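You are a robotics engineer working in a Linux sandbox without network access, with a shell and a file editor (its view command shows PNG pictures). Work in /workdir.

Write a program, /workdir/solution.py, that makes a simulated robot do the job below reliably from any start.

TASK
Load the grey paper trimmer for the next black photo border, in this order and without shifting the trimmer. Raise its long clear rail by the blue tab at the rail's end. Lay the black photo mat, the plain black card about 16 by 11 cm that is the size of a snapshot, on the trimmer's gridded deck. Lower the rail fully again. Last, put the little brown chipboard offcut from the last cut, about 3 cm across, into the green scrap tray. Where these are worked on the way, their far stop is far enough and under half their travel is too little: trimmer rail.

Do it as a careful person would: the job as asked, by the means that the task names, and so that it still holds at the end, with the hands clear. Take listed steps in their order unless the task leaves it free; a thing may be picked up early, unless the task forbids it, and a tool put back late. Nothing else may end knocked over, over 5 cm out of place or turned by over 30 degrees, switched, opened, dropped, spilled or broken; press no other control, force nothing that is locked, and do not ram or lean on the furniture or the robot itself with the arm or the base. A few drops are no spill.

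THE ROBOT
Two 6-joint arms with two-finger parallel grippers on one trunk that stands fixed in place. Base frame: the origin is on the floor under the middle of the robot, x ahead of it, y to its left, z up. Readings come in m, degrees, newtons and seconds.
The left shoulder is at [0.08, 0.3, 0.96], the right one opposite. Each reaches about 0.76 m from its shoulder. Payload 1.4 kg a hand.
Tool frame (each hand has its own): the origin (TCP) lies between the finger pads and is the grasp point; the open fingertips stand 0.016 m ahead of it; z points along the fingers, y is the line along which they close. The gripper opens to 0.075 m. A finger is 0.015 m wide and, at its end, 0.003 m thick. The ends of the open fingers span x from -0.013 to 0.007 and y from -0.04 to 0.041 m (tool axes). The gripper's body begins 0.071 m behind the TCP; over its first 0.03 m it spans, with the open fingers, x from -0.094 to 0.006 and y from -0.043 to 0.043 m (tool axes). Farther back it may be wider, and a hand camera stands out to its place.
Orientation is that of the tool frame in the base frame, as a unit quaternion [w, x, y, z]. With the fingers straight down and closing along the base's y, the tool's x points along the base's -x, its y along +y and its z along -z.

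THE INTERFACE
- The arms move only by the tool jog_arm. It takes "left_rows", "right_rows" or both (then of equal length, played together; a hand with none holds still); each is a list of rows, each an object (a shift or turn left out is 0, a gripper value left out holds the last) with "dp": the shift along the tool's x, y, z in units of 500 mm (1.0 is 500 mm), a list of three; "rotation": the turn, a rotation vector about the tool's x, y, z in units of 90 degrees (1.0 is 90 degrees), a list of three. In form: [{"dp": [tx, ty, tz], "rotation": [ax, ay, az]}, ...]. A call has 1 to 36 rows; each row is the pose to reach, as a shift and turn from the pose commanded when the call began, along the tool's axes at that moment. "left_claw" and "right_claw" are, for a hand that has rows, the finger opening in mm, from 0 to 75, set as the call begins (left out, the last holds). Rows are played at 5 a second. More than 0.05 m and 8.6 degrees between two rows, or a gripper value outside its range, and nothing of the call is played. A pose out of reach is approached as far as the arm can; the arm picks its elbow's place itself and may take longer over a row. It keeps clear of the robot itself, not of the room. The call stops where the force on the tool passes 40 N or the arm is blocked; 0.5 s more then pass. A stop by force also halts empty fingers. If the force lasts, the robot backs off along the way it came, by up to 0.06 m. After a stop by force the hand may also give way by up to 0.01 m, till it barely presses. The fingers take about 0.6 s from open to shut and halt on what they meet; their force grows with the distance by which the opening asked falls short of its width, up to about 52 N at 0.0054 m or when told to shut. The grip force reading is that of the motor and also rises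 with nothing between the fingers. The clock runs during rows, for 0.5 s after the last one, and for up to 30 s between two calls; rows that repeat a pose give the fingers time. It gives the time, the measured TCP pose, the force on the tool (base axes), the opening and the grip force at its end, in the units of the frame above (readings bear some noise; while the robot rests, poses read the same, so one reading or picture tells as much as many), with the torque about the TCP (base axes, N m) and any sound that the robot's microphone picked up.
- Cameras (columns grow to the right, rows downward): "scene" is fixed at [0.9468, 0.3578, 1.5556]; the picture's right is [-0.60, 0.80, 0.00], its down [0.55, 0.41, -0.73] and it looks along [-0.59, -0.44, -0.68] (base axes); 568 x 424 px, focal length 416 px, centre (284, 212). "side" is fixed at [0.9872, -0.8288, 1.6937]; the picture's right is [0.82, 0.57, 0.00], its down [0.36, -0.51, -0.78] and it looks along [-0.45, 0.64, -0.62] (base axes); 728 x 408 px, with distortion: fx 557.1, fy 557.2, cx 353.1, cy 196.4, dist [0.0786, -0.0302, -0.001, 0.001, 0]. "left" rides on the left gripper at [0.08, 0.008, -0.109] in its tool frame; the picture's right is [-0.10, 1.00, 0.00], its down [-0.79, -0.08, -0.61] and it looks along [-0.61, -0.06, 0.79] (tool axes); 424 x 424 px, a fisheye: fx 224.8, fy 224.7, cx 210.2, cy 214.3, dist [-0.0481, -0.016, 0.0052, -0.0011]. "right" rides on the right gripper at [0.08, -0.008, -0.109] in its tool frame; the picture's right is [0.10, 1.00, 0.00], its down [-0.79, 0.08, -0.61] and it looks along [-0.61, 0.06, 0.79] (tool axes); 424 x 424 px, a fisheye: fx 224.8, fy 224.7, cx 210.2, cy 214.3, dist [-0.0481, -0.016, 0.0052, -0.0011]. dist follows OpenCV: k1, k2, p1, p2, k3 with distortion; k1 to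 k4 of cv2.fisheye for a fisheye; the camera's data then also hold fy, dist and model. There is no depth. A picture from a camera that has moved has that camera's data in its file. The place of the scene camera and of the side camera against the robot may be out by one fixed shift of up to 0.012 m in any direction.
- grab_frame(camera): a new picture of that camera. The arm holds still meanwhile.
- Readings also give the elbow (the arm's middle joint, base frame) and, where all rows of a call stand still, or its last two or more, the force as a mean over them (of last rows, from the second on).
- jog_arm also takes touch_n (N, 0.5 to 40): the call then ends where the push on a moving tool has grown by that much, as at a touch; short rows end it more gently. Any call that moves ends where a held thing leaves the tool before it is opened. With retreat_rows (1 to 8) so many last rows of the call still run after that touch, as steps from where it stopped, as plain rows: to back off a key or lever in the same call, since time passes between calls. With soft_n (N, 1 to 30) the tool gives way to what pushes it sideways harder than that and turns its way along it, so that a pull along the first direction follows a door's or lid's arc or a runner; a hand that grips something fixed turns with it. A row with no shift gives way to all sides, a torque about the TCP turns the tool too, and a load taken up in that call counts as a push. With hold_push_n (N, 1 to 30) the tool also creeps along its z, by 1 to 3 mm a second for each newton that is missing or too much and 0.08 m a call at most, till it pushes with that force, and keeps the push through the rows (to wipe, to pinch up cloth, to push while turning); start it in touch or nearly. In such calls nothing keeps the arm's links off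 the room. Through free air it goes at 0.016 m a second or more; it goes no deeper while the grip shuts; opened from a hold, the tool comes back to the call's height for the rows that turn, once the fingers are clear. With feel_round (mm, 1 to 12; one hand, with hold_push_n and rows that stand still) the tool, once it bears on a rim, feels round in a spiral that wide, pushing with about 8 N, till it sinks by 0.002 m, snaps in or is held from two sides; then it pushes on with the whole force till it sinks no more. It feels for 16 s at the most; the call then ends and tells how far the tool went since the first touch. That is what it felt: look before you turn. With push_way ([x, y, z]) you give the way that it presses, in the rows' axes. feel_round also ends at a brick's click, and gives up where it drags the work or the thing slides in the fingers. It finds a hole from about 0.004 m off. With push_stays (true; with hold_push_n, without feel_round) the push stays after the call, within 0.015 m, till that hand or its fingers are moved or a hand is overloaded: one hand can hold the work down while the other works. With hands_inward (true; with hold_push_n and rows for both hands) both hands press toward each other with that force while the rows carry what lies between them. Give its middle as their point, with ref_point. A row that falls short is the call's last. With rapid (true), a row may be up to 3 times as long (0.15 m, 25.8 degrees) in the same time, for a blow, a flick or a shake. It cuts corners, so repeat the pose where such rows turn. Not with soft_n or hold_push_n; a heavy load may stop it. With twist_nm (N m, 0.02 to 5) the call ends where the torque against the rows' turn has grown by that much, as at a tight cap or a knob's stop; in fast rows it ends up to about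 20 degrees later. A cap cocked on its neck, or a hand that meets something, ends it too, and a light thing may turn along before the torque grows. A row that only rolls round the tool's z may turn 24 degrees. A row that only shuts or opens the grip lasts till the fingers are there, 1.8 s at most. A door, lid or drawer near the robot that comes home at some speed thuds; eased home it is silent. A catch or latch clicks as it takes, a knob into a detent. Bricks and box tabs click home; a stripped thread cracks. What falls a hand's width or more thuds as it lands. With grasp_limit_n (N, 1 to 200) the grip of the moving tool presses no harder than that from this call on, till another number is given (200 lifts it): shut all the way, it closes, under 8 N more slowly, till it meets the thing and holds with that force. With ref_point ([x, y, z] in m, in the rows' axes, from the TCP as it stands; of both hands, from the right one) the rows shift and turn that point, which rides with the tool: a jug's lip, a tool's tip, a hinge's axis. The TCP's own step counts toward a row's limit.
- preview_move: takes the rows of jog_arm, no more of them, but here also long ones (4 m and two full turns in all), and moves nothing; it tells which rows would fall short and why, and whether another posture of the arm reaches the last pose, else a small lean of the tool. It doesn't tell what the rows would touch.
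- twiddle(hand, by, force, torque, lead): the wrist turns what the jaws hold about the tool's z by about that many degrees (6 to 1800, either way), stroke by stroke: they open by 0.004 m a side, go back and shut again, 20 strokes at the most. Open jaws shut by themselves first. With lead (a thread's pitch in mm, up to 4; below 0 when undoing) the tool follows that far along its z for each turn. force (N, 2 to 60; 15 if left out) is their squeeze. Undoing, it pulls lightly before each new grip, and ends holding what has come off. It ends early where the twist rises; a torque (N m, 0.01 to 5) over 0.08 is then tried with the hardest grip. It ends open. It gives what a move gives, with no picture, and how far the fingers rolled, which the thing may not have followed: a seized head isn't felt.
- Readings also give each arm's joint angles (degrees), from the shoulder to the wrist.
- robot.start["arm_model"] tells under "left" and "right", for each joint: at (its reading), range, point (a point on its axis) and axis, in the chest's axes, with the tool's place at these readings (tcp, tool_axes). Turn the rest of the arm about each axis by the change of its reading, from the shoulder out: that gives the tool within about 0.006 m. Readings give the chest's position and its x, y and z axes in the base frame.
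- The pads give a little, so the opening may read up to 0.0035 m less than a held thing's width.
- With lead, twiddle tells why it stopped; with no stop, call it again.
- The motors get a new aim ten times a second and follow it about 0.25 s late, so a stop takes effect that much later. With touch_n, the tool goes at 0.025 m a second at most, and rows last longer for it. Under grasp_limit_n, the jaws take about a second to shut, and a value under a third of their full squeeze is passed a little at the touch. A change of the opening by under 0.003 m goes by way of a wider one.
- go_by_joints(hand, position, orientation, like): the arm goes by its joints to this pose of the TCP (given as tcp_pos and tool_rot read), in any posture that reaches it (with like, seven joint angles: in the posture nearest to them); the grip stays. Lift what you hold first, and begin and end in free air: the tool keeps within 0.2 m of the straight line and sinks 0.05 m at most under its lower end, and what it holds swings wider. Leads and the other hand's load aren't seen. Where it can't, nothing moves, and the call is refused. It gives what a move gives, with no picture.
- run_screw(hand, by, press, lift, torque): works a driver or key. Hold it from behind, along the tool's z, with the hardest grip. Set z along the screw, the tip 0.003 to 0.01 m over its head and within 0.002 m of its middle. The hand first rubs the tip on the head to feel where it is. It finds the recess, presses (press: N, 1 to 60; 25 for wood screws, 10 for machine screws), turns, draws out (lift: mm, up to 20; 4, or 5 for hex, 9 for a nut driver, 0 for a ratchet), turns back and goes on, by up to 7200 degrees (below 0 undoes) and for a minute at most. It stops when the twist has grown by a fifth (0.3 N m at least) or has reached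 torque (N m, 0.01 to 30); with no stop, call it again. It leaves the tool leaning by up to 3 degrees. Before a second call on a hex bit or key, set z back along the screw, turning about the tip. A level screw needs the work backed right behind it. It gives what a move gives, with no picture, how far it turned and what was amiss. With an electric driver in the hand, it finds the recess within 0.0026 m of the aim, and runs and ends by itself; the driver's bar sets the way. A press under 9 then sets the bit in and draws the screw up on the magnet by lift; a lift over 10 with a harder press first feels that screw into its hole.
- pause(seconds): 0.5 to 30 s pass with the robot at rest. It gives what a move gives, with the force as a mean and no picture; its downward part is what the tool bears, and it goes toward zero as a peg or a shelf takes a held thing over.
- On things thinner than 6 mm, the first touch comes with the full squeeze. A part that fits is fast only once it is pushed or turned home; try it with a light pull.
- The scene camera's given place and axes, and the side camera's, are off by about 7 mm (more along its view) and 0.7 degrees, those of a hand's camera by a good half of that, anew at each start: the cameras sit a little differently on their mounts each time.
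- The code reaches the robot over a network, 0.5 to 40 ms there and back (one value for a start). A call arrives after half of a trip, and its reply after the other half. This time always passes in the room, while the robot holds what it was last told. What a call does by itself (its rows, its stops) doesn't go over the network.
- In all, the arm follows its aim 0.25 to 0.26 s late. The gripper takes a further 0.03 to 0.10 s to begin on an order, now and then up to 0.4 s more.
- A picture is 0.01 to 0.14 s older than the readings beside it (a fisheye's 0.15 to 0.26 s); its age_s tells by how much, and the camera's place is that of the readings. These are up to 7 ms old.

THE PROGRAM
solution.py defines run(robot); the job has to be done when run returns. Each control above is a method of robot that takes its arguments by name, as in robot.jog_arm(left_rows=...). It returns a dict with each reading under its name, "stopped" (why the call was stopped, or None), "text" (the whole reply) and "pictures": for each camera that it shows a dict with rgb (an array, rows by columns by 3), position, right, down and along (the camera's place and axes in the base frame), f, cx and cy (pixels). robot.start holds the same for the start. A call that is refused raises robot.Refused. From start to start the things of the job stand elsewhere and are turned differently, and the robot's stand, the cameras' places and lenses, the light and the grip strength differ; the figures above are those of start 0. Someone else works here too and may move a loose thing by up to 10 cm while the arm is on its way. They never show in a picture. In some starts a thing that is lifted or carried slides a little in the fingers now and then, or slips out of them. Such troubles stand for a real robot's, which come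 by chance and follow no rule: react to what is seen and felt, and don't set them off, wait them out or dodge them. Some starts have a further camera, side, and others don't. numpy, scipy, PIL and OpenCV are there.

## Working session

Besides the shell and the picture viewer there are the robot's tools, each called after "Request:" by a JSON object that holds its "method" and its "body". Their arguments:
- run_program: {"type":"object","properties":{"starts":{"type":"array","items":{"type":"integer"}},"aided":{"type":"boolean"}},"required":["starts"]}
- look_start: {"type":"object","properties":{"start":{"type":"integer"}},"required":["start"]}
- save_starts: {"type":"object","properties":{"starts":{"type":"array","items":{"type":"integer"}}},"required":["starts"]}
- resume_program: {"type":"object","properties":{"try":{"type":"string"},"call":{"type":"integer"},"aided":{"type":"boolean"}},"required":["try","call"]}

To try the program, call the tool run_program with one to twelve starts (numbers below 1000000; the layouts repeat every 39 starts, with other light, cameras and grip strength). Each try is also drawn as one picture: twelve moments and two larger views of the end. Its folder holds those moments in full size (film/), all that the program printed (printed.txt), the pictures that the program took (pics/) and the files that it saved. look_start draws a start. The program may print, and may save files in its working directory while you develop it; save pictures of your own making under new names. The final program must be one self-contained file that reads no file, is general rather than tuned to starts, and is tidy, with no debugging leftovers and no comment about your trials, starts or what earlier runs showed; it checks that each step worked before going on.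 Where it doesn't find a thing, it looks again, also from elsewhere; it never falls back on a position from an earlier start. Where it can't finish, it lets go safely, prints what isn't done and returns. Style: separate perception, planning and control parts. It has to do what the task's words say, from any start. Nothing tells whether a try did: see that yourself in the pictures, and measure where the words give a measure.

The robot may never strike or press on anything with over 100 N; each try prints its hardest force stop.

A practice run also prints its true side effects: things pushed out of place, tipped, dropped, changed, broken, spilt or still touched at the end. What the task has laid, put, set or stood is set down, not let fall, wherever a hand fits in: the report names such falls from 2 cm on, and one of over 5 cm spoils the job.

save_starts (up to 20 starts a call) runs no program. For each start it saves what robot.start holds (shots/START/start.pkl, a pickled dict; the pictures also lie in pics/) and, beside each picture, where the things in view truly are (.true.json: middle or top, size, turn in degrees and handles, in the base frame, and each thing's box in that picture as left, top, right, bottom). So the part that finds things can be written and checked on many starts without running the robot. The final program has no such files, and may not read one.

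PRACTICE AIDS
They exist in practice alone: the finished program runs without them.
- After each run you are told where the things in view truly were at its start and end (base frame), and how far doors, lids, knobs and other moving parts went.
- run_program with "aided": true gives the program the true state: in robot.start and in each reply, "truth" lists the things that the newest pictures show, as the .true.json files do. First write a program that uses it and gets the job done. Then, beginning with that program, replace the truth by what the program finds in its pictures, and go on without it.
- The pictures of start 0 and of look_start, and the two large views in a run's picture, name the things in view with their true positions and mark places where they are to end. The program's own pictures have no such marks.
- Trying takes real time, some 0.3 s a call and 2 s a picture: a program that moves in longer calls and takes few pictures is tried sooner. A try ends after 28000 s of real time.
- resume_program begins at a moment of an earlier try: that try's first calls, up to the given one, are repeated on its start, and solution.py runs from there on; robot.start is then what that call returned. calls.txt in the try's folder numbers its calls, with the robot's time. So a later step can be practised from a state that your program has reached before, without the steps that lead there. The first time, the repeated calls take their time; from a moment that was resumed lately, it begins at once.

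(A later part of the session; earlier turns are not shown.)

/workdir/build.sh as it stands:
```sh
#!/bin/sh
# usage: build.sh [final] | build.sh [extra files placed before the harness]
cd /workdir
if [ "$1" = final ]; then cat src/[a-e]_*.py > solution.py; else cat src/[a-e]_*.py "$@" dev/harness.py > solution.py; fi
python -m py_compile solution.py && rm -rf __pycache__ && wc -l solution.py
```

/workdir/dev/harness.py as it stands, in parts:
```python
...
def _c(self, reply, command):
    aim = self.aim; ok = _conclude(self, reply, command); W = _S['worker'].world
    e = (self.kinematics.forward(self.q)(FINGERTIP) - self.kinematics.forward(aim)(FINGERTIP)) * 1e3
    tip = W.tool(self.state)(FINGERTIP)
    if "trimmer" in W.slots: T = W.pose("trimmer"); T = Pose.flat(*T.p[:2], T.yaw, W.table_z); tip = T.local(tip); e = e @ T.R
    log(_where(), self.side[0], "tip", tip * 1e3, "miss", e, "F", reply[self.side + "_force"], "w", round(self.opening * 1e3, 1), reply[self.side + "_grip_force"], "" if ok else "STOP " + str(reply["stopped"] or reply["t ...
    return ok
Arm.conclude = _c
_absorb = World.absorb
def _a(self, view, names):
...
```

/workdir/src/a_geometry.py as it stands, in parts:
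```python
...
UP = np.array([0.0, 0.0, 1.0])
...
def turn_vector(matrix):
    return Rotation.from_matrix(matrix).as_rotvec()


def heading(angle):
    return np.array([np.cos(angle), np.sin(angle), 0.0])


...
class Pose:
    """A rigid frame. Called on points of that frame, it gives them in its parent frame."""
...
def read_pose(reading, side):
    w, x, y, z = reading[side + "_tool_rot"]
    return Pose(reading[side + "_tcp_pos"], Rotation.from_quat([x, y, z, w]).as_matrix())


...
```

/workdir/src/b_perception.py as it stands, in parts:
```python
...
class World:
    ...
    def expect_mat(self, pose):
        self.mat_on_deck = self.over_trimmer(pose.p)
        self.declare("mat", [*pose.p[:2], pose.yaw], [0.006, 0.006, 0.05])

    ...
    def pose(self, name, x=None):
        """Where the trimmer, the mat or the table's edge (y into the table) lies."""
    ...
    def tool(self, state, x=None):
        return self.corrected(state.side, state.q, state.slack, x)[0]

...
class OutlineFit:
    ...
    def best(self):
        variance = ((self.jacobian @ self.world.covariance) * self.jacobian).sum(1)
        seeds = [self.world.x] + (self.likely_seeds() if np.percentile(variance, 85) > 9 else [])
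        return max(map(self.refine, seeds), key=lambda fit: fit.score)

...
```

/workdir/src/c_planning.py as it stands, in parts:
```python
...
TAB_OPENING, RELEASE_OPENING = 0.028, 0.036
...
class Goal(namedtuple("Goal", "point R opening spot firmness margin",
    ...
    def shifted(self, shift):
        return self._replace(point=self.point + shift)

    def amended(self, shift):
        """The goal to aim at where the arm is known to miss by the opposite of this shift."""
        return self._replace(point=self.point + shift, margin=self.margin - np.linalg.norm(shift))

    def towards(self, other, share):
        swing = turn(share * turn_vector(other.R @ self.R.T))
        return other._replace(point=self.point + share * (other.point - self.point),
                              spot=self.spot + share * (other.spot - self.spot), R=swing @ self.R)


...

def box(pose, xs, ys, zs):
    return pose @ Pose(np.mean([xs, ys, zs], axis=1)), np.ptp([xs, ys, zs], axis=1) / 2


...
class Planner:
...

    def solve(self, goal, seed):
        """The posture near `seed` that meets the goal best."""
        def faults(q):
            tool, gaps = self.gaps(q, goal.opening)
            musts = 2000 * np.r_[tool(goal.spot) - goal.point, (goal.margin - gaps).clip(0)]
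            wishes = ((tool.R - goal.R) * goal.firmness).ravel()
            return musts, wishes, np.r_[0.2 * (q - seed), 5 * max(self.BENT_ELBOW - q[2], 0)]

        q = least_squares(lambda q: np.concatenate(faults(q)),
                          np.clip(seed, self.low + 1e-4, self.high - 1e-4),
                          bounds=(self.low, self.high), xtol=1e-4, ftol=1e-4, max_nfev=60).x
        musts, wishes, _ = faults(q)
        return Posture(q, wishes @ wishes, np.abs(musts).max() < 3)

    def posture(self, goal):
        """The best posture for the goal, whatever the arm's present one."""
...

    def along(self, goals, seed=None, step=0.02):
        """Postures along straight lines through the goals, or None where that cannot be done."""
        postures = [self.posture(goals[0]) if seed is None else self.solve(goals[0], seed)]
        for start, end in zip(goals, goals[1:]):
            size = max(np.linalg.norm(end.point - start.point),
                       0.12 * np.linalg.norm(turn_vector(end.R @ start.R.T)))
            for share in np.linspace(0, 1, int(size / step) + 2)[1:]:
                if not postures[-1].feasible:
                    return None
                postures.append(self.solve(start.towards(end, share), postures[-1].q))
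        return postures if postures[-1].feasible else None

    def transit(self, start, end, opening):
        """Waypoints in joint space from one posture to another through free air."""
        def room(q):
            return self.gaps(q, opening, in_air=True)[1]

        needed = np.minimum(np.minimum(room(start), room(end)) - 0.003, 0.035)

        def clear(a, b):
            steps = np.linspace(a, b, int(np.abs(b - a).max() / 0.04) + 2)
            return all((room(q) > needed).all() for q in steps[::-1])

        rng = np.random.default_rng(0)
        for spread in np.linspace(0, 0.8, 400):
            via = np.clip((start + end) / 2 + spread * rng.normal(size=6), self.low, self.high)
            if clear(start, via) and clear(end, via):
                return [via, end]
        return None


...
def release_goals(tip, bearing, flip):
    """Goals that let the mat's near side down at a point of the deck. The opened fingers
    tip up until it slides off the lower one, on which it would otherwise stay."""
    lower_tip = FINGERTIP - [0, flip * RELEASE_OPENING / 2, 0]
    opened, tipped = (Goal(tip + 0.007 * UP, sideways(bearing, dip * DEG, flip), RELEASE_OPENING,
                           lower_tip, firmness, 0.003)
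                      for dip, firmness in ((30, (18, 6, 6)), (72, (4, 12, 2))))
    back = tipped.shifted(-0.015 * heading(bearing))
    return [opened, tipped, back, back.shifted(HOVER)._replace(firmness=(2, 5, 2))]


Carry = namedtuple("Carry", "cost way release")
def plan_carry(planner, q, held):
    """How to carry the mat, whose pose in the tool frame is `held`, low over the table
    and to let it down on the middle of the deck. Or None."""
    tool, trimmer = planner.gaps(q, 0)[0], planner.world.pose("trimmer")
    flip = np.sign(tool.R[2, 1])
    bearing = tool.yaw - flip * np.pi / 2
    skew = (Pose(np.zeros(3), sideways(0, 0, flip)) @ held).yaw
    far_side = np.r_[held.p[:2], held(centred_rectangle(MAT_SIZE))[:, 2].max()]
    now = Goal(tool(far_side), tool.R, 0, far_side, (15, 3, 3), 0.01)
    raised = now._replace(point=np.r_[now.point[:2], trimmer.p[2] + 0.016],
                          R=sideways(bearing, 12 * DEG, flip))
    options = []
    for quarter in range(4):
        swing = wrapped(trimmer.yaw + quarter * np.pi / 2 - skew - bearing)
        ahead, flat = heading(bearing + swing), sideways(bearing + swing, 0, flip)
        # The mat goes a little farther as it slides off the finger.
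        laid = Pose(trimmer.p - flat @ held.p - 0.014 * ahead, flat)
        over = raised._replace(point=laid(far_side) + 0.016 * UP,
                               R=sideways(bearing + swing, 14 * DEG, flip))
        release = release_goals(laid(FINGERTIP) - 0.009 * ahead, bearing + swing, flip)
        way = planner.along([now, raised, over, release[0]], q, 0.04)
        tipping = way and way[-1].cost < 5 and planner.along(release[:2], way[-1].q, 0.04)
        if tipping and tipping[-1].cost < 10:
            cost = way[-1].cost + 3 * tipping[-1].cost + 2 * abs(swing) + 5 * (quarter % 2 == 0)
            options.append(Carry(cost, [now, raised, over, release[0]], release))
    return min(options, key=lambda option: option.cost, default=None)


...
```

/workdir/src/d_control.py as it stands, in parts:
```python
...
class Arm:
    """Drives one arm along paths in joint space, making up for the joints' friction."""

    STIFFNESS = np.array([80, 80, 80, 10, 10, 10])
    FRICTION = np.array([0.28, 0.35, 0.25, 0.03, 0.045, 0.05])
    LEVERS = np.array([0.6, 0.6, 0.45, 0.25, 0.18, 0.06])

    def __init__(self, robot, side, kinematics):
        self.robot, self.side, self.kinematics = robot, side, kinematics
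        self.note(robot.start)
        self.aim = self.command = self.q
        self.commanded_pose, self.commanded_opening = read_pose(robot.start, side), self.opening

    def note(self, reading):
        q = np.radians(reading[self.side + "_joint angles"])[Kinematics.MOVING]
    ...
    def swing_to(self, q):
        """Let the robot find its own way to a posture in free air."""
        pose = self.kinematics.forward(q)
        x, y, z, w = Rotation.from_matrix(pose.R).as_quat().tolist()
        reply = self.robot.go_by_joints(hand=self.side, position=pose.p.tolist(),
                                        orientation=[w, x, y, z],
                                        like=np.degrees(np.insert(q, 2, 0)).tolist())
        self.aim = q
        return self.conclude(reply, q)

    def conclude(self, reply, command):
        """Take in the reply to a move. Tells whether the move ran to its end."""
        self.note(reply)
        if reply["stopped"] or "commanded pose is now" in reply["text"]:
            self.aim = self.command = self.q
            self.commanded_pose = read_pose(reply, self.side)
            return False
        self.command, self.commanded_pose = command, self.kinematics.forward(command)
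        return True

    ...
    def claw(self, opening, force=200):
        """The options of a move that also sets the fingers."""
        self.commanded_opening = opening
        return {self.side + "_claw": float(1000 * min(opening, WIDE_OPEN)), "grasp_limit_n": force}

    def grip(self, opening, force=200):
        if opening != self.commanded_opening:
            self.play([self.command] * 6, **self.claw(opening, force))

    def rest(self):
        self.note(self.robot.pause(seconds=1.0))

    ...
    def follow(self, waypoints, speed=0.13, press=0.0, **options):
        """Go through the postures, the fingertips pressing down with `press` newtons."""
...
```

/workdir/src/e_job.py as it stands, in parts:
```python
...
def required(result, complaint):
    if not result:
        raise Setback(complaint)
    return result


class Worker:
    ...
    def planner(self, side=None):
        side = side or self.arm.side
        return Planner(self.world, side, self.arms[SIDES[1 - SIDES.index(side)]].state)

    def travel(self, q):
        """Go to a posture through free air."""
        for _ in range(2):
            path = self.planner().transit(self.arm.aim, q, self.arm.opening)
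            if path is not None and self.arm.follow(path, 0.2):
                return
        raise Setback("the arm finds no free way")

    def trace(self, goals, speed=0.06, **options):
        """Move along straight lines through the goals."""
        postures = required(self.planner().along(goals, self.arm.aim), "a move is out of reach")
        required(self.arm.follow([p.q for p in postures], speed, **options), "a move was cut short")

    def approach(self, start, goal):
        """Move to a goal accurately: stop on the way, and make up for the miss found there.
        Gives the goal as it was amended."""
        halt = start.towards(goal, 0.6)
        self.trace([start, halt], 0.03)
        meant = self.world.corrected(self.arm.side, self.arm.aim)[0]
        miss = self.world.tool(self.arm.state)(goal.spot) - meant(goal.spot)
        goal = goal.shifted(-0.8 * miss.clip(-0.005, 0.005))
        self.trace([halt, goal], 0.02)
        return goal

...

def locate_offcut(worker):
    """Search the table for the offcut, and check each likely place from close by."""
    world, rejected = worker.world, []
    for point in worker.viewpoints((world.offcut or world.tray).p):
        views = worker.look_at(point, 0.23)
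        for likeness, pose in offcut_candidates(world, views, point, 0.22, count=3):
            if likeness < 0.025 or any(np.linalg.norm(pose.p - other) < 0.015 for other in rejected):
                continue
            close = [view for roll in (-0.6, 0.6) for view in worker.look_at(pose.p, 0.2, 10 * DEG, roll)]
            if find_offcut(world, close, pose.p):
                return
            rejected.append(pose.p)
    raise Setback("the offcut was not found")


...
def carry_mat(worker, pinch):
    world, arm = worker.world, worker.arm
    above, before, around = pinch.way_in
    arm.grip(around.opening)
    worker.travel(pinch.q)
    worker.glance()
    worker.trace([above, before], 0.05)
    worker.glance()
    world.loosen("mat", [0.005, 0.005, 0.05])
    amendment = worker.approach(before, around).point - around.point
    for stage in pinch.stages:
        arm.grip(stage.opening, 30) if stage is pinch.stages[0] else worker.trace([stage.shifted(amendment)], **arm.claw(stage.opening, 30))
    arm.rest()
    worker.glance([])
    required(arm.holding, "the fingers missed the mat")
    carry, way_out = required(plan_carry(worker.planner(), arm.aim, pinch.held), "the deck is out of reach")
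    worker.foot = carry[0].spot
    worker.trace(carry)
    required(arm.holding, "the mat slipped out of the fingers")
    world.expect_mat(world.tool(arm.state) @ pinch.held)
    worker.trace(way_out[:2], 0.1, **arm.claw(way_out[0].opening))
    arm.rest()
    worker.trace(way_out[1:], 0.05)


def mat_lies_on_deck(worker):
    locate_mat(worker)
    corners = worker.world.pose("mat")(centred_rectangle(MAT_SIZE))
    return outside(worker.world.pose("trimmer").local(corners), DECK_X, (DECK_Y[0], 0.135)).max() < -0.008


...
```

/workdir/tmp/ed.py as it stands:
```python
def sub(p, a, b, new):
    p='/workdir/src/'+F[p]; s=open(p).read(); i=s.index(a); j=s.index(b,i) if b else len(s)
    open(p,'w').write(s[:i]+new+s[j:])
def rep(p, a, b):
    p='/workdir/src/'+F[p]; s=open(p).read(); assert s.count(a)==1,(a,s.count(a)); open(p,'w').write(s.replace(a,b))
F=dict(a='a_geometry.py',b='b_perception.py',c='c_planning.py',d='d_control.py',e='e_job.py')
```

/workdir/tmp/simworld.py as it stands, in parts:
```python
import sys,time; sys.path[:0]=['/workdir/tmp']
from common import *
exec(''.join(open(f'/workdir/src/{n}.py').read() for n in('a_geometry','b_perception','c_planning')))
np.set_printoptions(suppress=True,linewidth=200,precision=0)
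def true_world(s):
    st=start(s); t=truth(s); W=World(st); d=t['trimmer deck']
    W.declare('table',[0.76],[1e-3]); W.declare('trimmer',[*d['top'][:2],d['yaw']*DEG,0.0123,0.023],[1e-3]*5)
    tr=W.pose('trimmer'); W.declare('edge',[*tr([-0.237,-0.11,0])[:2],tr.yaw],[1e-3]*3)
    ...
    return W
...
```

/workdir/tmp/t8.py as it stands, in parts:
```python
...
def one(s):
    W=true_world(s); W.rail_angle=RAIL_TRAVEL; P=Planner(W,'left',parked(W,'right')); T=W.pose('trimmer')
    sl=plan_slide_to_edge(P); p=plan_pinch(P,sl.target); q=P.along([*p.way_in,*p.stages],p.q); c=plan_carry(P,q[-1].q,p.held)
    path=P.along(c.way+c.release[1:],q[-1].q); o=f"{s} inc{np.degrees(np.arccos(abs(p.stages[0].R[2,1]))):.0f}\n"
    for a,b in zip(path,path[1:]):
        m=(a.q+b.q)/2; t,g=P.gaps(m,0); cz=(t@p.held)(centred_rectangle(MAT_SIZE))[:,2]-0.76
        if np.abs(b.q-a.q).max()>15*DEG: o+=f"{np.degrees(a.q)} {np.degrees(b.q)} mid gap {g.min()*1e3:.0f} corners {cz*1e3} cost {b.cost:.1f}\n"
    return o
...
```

```bash
cd /workdir/tmp && python - <<'E'
from ed import *
rep('c','''    def solve(self, goal, seed):
        """The posture near `seed` that meets the goal best."""''','''    def solve(self, goal, seed, tether=0.2):
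        """The posture that meets the goal best while it is drawn towards `seed`."""''')
rep('c','np.r_[0.2 * (q - seed)','np.r_[tether * (q - seed)')
sub('c','    def along(','    def transit(','''    def along(self, goals, seed, step=0.02):
        """Postures along straight lines through the goals, or None where that cannot be done."""
        line = goals[:1]
        for start, end in zip(goals, goals[1:]):
            size = max(np.linalg.norm(end.point - start.point),
                       0.12 * np.linalg.norm(turn_vector(end.R @ start.R.T)))
            line += [start.towards(end, share) for share in shares(size / step)]
        postures = [self.solve(line[0], seed)]
        for start, end in zip(line, line[1:]):
            if not postures[-1].feasible:
                return None
            q = postures[-1].q
            reached = self.solve(end, q)
            # Near the wrist's singularity the joints go far, and would stray from the line.
            postures += [self.solve(start.towards(end, share), q + share * (reached.q - q), 3)
                         for share in shares(np.abs(reached.q - q).max() / (14 * step))[:-1]]
            postures.append(reached)
        return postures if all(posture.feasible for posture in postures) else None

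''')
rep('c','''def box(pose''','''def shares(steps):
    """The ends of equal parts of a way, of which there are a few more than `steps`."""
    return np.linspace(0, 1, int(steps) + 2)[1:]


def box(pose''')
E
sed -i 's/if np.abs(b.q-a.q).max()>15\*DEG:/if (np.abs(b.q-a.q).max()>25*DEG or cz.min()<22 or g.min()<0.008) and np.degrees(np.arccos(abs(t.R[2,1])))<25:/' t8.py; OMP_NUM_THREADS=1 timeout 500 python t8.py
```

```text
6 inc24
[ 36.  59.  97.  77. 138.  61.] [ 37.  62.  94.  84. 139.  66.] mid gap 20 corners [34. 34. -8. -8.] cost 0.0
[ 37.  62.  94.  84. 139.  66.] [ 37.  59.  95.  85. 139.  65.] mid gap 20 corners [45. 45.  7.  7.] cost 0.1
[ 37.  59.  95.  85. 139.  65.] [ 37.  55.  97.  85. 138.  64.] mid gap 19 corners [60. 60. 21. 21.] cost 0.5
[ 37.  55.  97.  85. 138.  64.] [ 39.  58.  96.  85. 144.  64.] mid gap 16 corners [65. 65. 28. 28.] cost 0.2
[ 39.  58.  96.  85. 144.  64.] [ 41.  61.  96.  85. 149.  65.] mid gap 12 corners [58. 58. 28. 28.] cost 0.0
[ 41.  61.  96.  85. 149.  65.] [ 42.  59. 100.  78. 154.  59.] mid gap 10 corners [55. 53. 27. 29.] cost 0.1
[ 42.  59. 100.  78. 154.  59.] [ 42.  53. 108.  65. 158.  48.] mid gap 10 corners [56. 54. 26. 28.] cost 0.1
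[ 42.  53. 108.  65. 158.  48.] [ 43.  51. 112.  57. 161.  41.] mid gap 10 corners [57. 55. 27. 29.] cost 0.1
[ 43.  51. 112.  57. 161.  41.] [ 43.  49. 116.  49. 164.  35.] mid gap 10 corners [56. 54. 27. 29.] cost 0.1
[ 43.  49. 116.  49. 164.  35.] [ 42.  49. 119.  36. 168.  24.] mid gap 15 corners [52. 50. 26. 28.] cost 1.7
[ 42.  49. 119.  36. 168.  24.] [ 42.  45. 127.  19. 168.  10.] mid gap 19 corners [51. 48. 26. 29.] cost 0.7
[ 42.  45. 127.  19. 168.  10.] [ 42.  43. 132.   5. 168.  -0.] mid gap 17 corners [52. 49. 26. 29.] cost 0.4
[ 42.  43. 132.   5. 168.  -0.] [ 42.  40. 138.  -9. 167. -12.] mid gap 16 corners [53. 50. 26. 29.] cost 0.1
[ 42.  40. 138.  -9. 167. -12.] [ 41.  39. 143. -21. 166. -21.] mid gap 16 corners [54. 52. 27. 29.] cost 0.0
[ 41.  39. 143. -21. 166. -21.] [ 41.  39. 146. -33. 165. -29.] mid gap 17 corners [54. 53. 27. 28.] cost 0.0
[ 41.  39. 146. -33. 165. -29.] [ 40.  40. 150. -45. 163. -37.] mid gap 18 corners [55. 53. 27. 28.] cost 0.0
[ 40.  40. 150. -45. 163. -37.] [ 39.  42. 153. -57. 160. -45.] mid gap 21 corners [55. 54. 27. 28.] cost 0.0
[ 39.  42. 153. -57. 160. -45.] [ 38.  44. 155. -68. 158. -52.] mid gap 15 corners [55. 54. 27. 28.] cost 0.0
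[ 38.  44. 155. -68. 158. -52.] [ 33.  42. 160. -79. 147. -62.] mid gap 10 corners [58. 57. 26. 27.] cost 0.1
[ 33.  42. 160. -79. 147. -62.] [ 28.  43. 161. -85. 139. -69.] mid gap 10 corners [63. 61. 26. 29.] cost 0.8
[ 28.  43. 161. -85. 139. -69.] [ 24.  39. 164. -85. 130. -73.] mid gap 14 corners [67. 64. 26. 30.] cost 0.6
[ 24.  39. 164. -85. 130. -73.] [ 18.  36. 166. -85. 119. -76.] mid gap 20 corners [71. 69. 27. 29.] cost 0.5
[ 18.  36. 166. -85. 119. -76.] [ 11.  35. 166. -85. 109. -82.] mid gap 26 corners [73. 72. 27. 29.] cost 0.9
[ 11.  35. 166. -85. 109. -82.] [  2.  34. 165. -85.  94. -89.] mid gap 30 corners [74. 72. 26. 28.] cost 0.8
[  2.  34. 165. -85.  94. -89.] [ -0.  35. 166. -85.  90. -90.] mid gap 31 corners [72. 72. 25. 26.] cost 1.5
15 inc34
[ 35.  30. 134.  50. 149.  37.] [ 33.  31. 133.  45. 152.  29.] mid gap 10 corners [74. 92. 47. 30.] cost 2.1
[ 33.  31. 133.  45. 152.  29.] [ 31.  31. 133.  40. 154.  22.] mid gap 9 corners [75. 88. 44. 31.] cost 5.4
[ 31.  31. 133.  40. 154.  22.] [ 29.  32. 134.  30. 158.  12.] mid gap 9 corners [75. 83. 41. 32.] cost 9.0
[ 29.  32. 134.  30. 158.  12.] [ 28.  32. 139.  14. 161.  -1.] mid gap 9 corners [72. 77. 37. 32.] cost 12.5
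[ 28.  32. 139.  14. 161.  -1.] [ 26.  22. 152. -11. 156. -22.] mid gap 9 corners [71. 79. 39. 30.] cost 4.7
[ 26.  22. 152. -11. 156. -22.] [ 24.  18. 161. -29. 152. -35.] mid gap 9 corners [72. 88. 45. 29.] cost 1.7
[ 24.  18. 161. -29. 152. -35.] [ 22.  17. 166. -41. 148. -44.] mid gap 10 corners [72. 92. 48. 29.] cost 0.9
[ 22.  17. 166. -41. 148. -44.] [ 20.  18. 168. -50. 145. -50.] mid gap 10 corners [72. 93. 49. 29.] cost 0.7
21 inc12
[ 31.  70.  95.  83. 147.  71.] [ 31.  66.  97.  85. 147.  71.] mid gap 20 corners [23. 23. -0. -0.] cost 0.0
[ 31.  66.  97.  85. 147.  71.] [ 31.  61. 100.  85. 147.  69.] mid gap 20 corners [43. 43. 19. 19.] cost 0.0
[ 31.  61. 100.  85. 147.  69.] [ 33.  60. 102.  81. 151.  66.] mid gap 17 corners [53. 52. 28. 28.] cost 0.0
[ 33.  60. 102.  81. 151.  66.] [ 34.  58. 107.  74. 156.  60.] mid gap 12 corners [52. 51. 28. 28.] cost 0.0
[ 34.  58. 107.  74. 156.  60.] [ 35.  53. 113.  61. 160.  48.] mid gap 10 corners [53. 52. 27. 28.] cost 0.1
[ 35.  53. 113.  61. 160.  48.] [ 35.  50. 119.  47. 165.  36.] mid gap 10 corners [53. 51. 26. 28.] cost 0.2
[ 35.  50. 119.  47. 165.  36.] [ 35.  46. 124.  36. 166.  26.] mid gap 10 corners [53. 51. 27. 29.] cost 0.1
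[ 35.  46. 124.  36. 166.  26.] [ 35.  44. 129.  24. 166.  16.] mid gap 10 corners [54. 52. 27. 29.] cost 0.1
[ 35.  44. 129.  24. 166.  16.] [ 35.  43. 133.  13. 168.   8.] mid gap 10 corners [53. 51. 27. 29.] cost 0.1
[ 35.  43. 133.  13. 168.   8.] [ 35.  40. 138.  -1. 167.  -3.] mid gap 10 corners [52. 50. 27. 29.] cost 0.1
[ 35.  40. 138.  -1. 167.  -3.] [ 34.  39. 142. -14. 167. -13.] mid gap 10 corners [53. 51. 27. 29.] cost 0.0
[ 34.  39. 142. -14. 167. -13.] [ 34.  39. 146. -27. 166. -23.] mid gap 10 corners [53. 52. 27. 28.] cost 0.0
[ 34.  39. 146. -27. 166. -23.] [ 34.  40. 150. -39. 165. -31.] mid gap 10 corners [54. 52. 27. 28.] cost 0.0
[ 34.  40. 150. -39. 165. -31.] [ 33.  41. 153. -51. 163. -39.] mid gap 12 corners [54. 53. 27. 28.] cost 0.0
[ 33.  41. 153. -51. 163. -39.] [ 32.  43. 155. -62. 161. -46.] mid gap 14 corners [55. 53. 27. 28.] cost 0.0
[ 32.  43. 155. -62. 161. -46.] [ 31.  45. 157. -73. 158. -53.] mid gap 15 corners [55. 53. 27. 28.] cost 0.0
[ 31.  45. 157. -73. 158. -53.] [ 26.  43. 162. -82. 147. -62.] mid gap 10 corners [58. 56. 26. 27.] cost 0.1
[ 26.  43. 162. -82. 147. -62.] [ 23.  44. 160. -85. 142. -67.] mid gap 11 corners [62. 60. 27. 29.] cost 2.1
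[ 23.  44. 160. -85. 142. -67.] [ 18.  40. 164. -85. 132. -71.] mid gap 16 corners [66. 63. 27. 30.] cost 1.0
[ 18.  40. 164. -85. 132. -71.] [ 12.  35. 168. -85. 120. -76.] mid gap 22 corners [71. 69. 27. 29.] cost 0.6
[ 12.  35. 168. -85. 120. -76.] [  9.  36. 165. -85. 116. -79.] mid gap 26 corners [73. 71. 27. 29.] cost 2.6
[  9.  36. 165. -85. 116. -79.] [  1.  33. 167. -85. 102. -85.] mid gap 29 corners [74. 72. 26. 29.] cost 0.9
[ -3.  34. 166. -85.  96. -88.] [ -8.  36. 164. -85.  87. -93.] mid gap 31 corners [75. 73. 27. 29.] cost 1.9
[ -8.  36. 164. -85.  87. -93.] [-10.  36. 164. -85.  84. -93.] mid gap 30 corners [73. 70. 24. 27.] cost 2.3
0 inc52
[ 71.  77.  42.  85. 156.  27.] [ 72.  80.  45.  79. 165.  24.] mid gap 14 corners [60. 61. 28. 28.] cost 0.0
[ 72.  80.  45.  79. 165.  24.] [ 71.  80.  46.  70. 168.  16.] mid gap 18 corners [52. 52. 28. 28.] cost 1.9
[ 71.  80.  46.  70. 168.  16.] [ 70.  77.  51.  60. 168.   6.] mid gap 26 corners [51. 49. 27. 29.] cost 3.7
[ 70.  77.  51.  60. 168.   6.] [ 70.  77.  52.  54. 168.  -0.] mid gap 32 corners [54. 48. 25. 31.] cost 7.1
[ 70.  77.  52.  54. 168.  -0.] [ 69.  62.  75.  27. 160. -18.] mid gap 37 corners [60. 53. 23. 30.] cost 2.7
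[ 69.  62.  75.  27. 160. -18.] [ 69.  58.  83.  17. 158. -25.] mid gap 36 corners [67. 62. 25. 31.] cost 1.7
[ 69.  58.  83.  17. 158. -25.] [ 68.  56.  89.   6. 158. -32.] mid gap 34 corners [67. 63. 26. 30.] cost 0.9
[ 68.  56.  89.   6. 158. -32.] [ 68.  55.  94.  -6. 158. -39.] mid gap 31 corners [65. 62. 26. 29.] cost 0.4
[ 68.  55.  94.  -6. 158. -39.] [ 68.  55.  99. -18. 158. -46.] mid gap 28 corners [61. 59. 27. 29.] cost 0.1
[ 68.  55.  99. -18. 158. -46.] [ 68.  56. 103. -29. 157. -53.] mid gap 17 corners [57. 56. 27. 29.] cost 0.0
[ 68.  56. 103. -29. 157. -53.] [ 66.  55. 109. -44. 149. -64.] mid gap 10 corners [55. 54. 26. 27.] cost 0.0
[ 66.  55. 109. -44. 149. -64.] [ 63.  56. 113. -58. 141. -73.] mid gap 10 corners [54. 53. 26. 27.] cost 0.0
[ 63.  56. 113. -58. 141. -73.] [ 59.  56. 116. -64. 131. -78.] mid gap 18 corners [54. 53. 27. 28.] cost 0.0
[ 59.  56. 116. -64. 131. -78.] [ 55.  56. 117. -68. 120. -82.] mid gap 26 corners [54. 53. 27. 28.] cost 0.0
[ 55.  56. 117. -68. 120. -82.] [ 51.  56. 117. -69. 109. -85.] mid gap 27 corners [54. 54. 28. 28.] cost 0.0
[ 51.  56. 117. -69. 109. -85.] [ 46.  57. 115. -68.  98. -88.] mid gap 27 corners [55. 54. 28. 28.] cost 0.0
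[ 46.  57. 115. -68.  98. -88.] [ 41.  58. 112. -66.  86. -91.] mid gap 25 corners [55. 54. 28. 28.] cost 0.0
[ 41.  58. 112. -66.  86. -91.] [ 41.  55. 112. -60.  86. -91.] mid gap 25 corners [56. 56. 27. 27.] cost 0.0
[ 41.  55. 112. -60.  86. -91.] [ 41.  53. 111. -54.  86. -91.] mid gap 29 corners [58. 58. 22. 22.] cost 0.0
[ 41.  53. 111. -54.  86. -91.] [ 41.  52. 110. -48.  86. -92.] mid gap 32 corners [57. 57. 16. 16.] cost 0.0
8 inc24
[ 59.  68.  71.  70. 152.  32.] [ 60.  71.  66.  78. 155.  38.] mid gap 35 corners [34. 34. -8. -8.] cost 0.0
[ 60.  71.  66.  78. 155.  38.] [ 61.  72.  63.  85. 157.  43.] mid gap 33 corners [42. 42.  7.  7.] cost 0.0
[ 61.  72.  63.  85. 157.  43.] [ 61.  69.  65.  85. 157.  42.] mid gap 31 corners [54. 54. 21. 21.] cost 0.2
[ 61.  69.  65.  85. 157.  42.] [ 62.  71.  68.  79. 164.  39.] mid gap 33 corners [56. 56. 28. 28.] cost 0.0
[ 62.  71.  68.  79. 164.  39.] [ 62.  69.  73.  66. 168.  28.] mid gap 40 corners [50. 49. 27. 28.] cost 0.6
[ 62.  69.  73.  66. 168.  28.] [ 60.  68.  73.  58. 168.  16.] mid gap 42 corners [51. 47. 26. 30.] cost 5.6
[ 60.  68.  73.  58. 168.  16.] [ 60.  67.  73.  48. 168.   5.] mid gap 35 corners [54. 47. 24. 32.] cost 15.0
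[ 60.  67.  73.  48. 168.   5.] [ 58.  49. 100.  13. 156. -23.] mid gap 44 corners [63. 54. 20. 29.] cost 3.8
[ 58.  49. 100.  13. 156. -23.] [ 58.  46. 105.   3. 155. -30.] mid gap 61 corners [73. 67. 25. 31.] cost 2.3
[ 58.  46. 105.   3. 155. -30.] [ 58.  46. 111.  -8. 155. -36.] mid gap 60 corners [71. 67. 26. 30.] cost 1.3
[ 58.  46. 111.  -8. 155. -36.] [ 58.  46. 115. -21. 155. -43.] mid gap 58 corners [67. 64. 26. 29.] cost 0.6
[ 58.  46. 115. -21. 155. -43.] [ 58.  48. 119. -34. 155. -51.] mid gap 51 corners [63. 61. 27. 29.] cost 0.2
[ 58.  48. 119. -34. 155. -51.] [ 58.  50. 122. -47. 155. -58.] mid gap 35 corners [58. 57. 27. 28.] cost 0.0
[ 58.  50. 122. -47. 155. -58.] [ 57.  51. 124. -56. 151. -64.] mid gap 26 corners [55. 54. 27. 28.] cost 0.0
[ 57.  51. 124. -56. 151. -64.] [ 56.  53. 126. -64. 147. -69.] mid gap 23 corners [54. 53. 27. 28.] cost 0.0
[ 56.  53. 126. -64. 147. -69.] [ 53.  53. 129. -72. 138. -76.] mid gap 24 corners [53. 52. 27. 28.] cost 0.0
[ 53.  53. 129. -72. 138. -76.] [ 49.  53. 130. -77. 127. -80.] mid gap 32 corners [53. 52. 27. 28.] cost 0.0
[ 49.  53. 130. -77. 127. -80.] [ 45.  54. 131. -79. 116. -84.] mid gap 25 corners [54. 53. 27. 28.] cost 0.0
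[ 45.  54. 131. -79. 116. -84.] [ 40.  54. 130. -80. 105. -87.] mid gap 25 corners [54. 53. 27. 28.] cost 0.0
[ 40.  54. 130. -80. 105. -87.] [ 35.  54. 128. -78.  94. -89.] mid gap 25 corners [54. 54. 28. 28.] cost 0.0
[ 35.  54. 128. -78.  94. -89.] [ 30.  55. 124. -75.  82. -92.] mid gap 26 corners [54. 54. 28. 28.] cost 0.0
[ 30.  55. 124. -75.  82. -92.] [ 26.  56. 119. -70.  71. -95.] mid gap 22 corners [55. 54. 28. 28.] cost 0.0
[ 26.  56. 119. -70.  71. -95.] [ 26.  53. 119. -63.  72. -96.] mid gap 23 corners [56. 56. 27. 27.] cost 0.0
[ 26.  53. 119. -63.  72. -96.] [ 26.  51. 118. -57.  72. -97.] mid gap 28 corners [58. 58. 23. 23.] cost 0.0
[ 26.  51. 118. -57.  72. -97.] [ 26.  49. 117. -52.  73. -98.] mid gap 31 corners [58. 58. 17. 17.] cost 0.0
10 inc43
[ 61.  53.  89.  70. 150.  36.] [ 62.  52.  94.  61. 155.  28.] mid gap 10 corners [73. 71. 27. 29.] cost 0.6
[ 62.  52.  94.  61. 155.  28.] [ 63.  50.  98.  52. 158.  22.] mid gap 10 corners [69. 67. 27. 29.] cost 0.4
[ 63.  50.  98.  52. 158.  22.] [ 64.  51. 102.  44. 162.  17.] mid gap 10 corners [65. 63. 27. 29.] cost 0.1
[ 64.  51. 102.  44. 162.  17.] [ 64.  50. 106.  34. 165.  11.] mid gap 11 corners [59. 58. 27. 28.] cost 0.0
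[ 64.  50. 106.  34. 165.  11.] [ 64.  49. 110.  23. 166.   3.] mid gap 13 corners [55. 55. 28. 28.] cost 0.0
[ 64.  49. 110.  23. 166.   3.] [ 64.  49. 114.  11. 168.  -7.] mid gap 16 corners [53. 52. 27. 28.] cost 0.0
[ 64.  49. 114.  11. 168.  -7.] [ 64.  47. 119.  -3. 167. -17.] mid gap 16 corners [52. 51. 27. 28.] cost 0.0
[ 64.  47. 119.  -3. 167. -17.] [ 64.  46. 124. -16. 165. -28.] mid gap 16 corners [53. 52. 27. 28.] cost 0.0
[ 64.  46. 124. -16. 165. -28.] [ 63.  46. 127. -29. 164. -37.] mid gap 14 corners [53. 52. 27. 28.] cost 0.0
[ 63.  46. 127. -29. 164. -37.] [ 62.  45. 131. -39. 160. -45.] mid gap 10 corners [55. 53. 27. 28.] cost 0.0
[ 62.  45. 131. -39. 160. -45.] [ 61.  44. 134. -47. 156. -52.] mid gap 10 corners [57. 56. 27. 28.] cost 0.1
[ 61.  44. 134. -47. 156. -52.] [ 58.  43. 138. -58. 147. -62.] mid gap 10 corners [59. 58. 26. 27.] cost 0.1
[ 58.  43. 138. -58. 147. -62.] [ 54.  44. 141. -68. 138. -70.] mid gap 10 corners [61. 60. 26. 27.] cost 0.1
[ 54.  44. 141. -68. 138. -70.] [ 50.  46. 143. -78. 128. -77.] mid gap 10 corners [61. 60. 27. 27.] cost 0.1
[ 50.  46. 143. -78. 128. -77.] [ 45.  49. 144. -85. 116. -82.] mid gap 13 corners [59. 58. 27. 28.] cost 0.0
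[ 45.  49. 144. -85. 116. -82.] [ 39.  49. 143. -85. 104. -86.] mid gap 25 corners [59. 58. 27. 28.] cost 0.0
[ 39.  49. 143. -85. 104. -86.] [ 35.  50. 141. -85.  95. -89.] mid gap 33 corners [59. 58. 28. 28.] cost 0.2
[ 35.  50. 141. -85.  95. -89.] [ 28.  52. 137. -85.  80. -93.] mid gap 30 corners [56. 56. 28. 28.] cost 0.0
[ 28.  52. 137. -85.  80. -93.] [ 23.  53. 131. -79.  68. -96.] mid gap 24 corners [55. 54. 28. 28.] cost 0.0
[ 23.  53. 131. -79.  68. -96.] [ 23.  49. 132. -73.  69. -97.] mid gap 24 corners [56. 56. 27. 27.] cost 0.0
[ 23.  49. 132. -73.  69. -97.] [ 23.  46. 132. -66.  70. -98.] mid gap 29 corners [58. 58. 22. 22.] cost 0.0
[ 23.  46. 132. -66.  70. -98.] [ 23.  44. 131. -60.  70. -99.] mid gap 32 corners [57. 57. 16. 16.] cost 0.0
```

```bash
cd /workdir/tmp && cat > e2.py <<'E'
from ed import *
rep('c','back = tipped.shifted(-0.015 * heading(bearing))','back = tipped.shifted(0.004 * UP - 0.015 * heading(bearing))')
rep('d','''self.opening

    def note(''','''self.opening
        self.in_step = True  # whether the robot's own command is known exactly

    def note(''')
rep('d','''        self.aim = q
        return self.conclude(reply, q)''','''        self.aim, self.in_step = q, True
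        return self.conclude(reply, q)''')
rep('d','''        if reply["stopped"] or "commanded pose is now" in reply["text"]:
            self.aim = self.command = self.q
            self.commanded_pose = read_pose(reply, self.side)
''','''        if reply["stopped"] or any(sign in reply["text"] for sign in self.SIGNS_OF_SHORTFALL):
            self.aim = self.command = self.q
            self.commanded_pose, self.in_step = read_pose(reply, self.side), False
''')
rep('d','''    LEVERS = np.array([0.6, 0.6, 0.45, 0.25, 0.18, 0.06])
''','''    SIGNS_OF_SHORTFALL = ("commanded pose is now", "out of reach")
''')
rep('e','''self.arm.follow(path, 0.2):
                return
''','''self.arm.follow(path, 0.2):
                if self.arm.in_step or self.arm.swing_to(q):
                    return
''')
rep('e','goal = goal.shifted(-0.8 * miss','goal = goal.amended(-0.8 * miss')
sub('e','    for stage in pinch.stages:','def mat_lies_on_deck','''    arm.grip(pinch.stages[0].opening, 30)
    for stage in pinch.stages[1:]:
        worker.trace([stage.amended(amendment)], **arm.claw(stage.opening, 30))
    arm.rest()
    required(arm.holding, "the fingers missed the mat")

    carry = required(plan_carry(worker.planner(), arm.aim, pinch.held), "the deck is out of reach")
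    worker.foot = carry.way[0].spot
    worker.trace(carry.way)
    required(arm.holding, "the mat slipped out of the fingers")
    world.expect_mat(Pose(world.pose("trimmer").p, (world.tool(arm.state) @ pinch.held).R))
    lowered = worker.approach(carry.way[-1], carry.release[0])
    arm.grip(RELEASE_OPENING)
    worker.trace([lowered, *carry.release[1:]], 0.05)


''')
rep('c','Carry(cost, [now, raised, over, release[0]], release)','Carry(cost, [now, raised, over], release)')
rep('e','''        locate_offcut(worker)
        while''','''        while''')
E
python e2.py; cd ..; ./build.sh; cat tmp/lg.sh
```

```text
1758 solution.py
#!/bin/sh
# lg.sh RUNDIR from to
awk -v a=$2 -v b=$3 '{n=substr($0,2,3)+0; if ((n>=a && n<=b) || $0 !~ /^\[/) print}' /workdir/runs/$1/log.txt | sed -e 's/  */ /g' -e "s/'//g" -e 's/\[ /[/g' | cut -c1-${4:-150}
```

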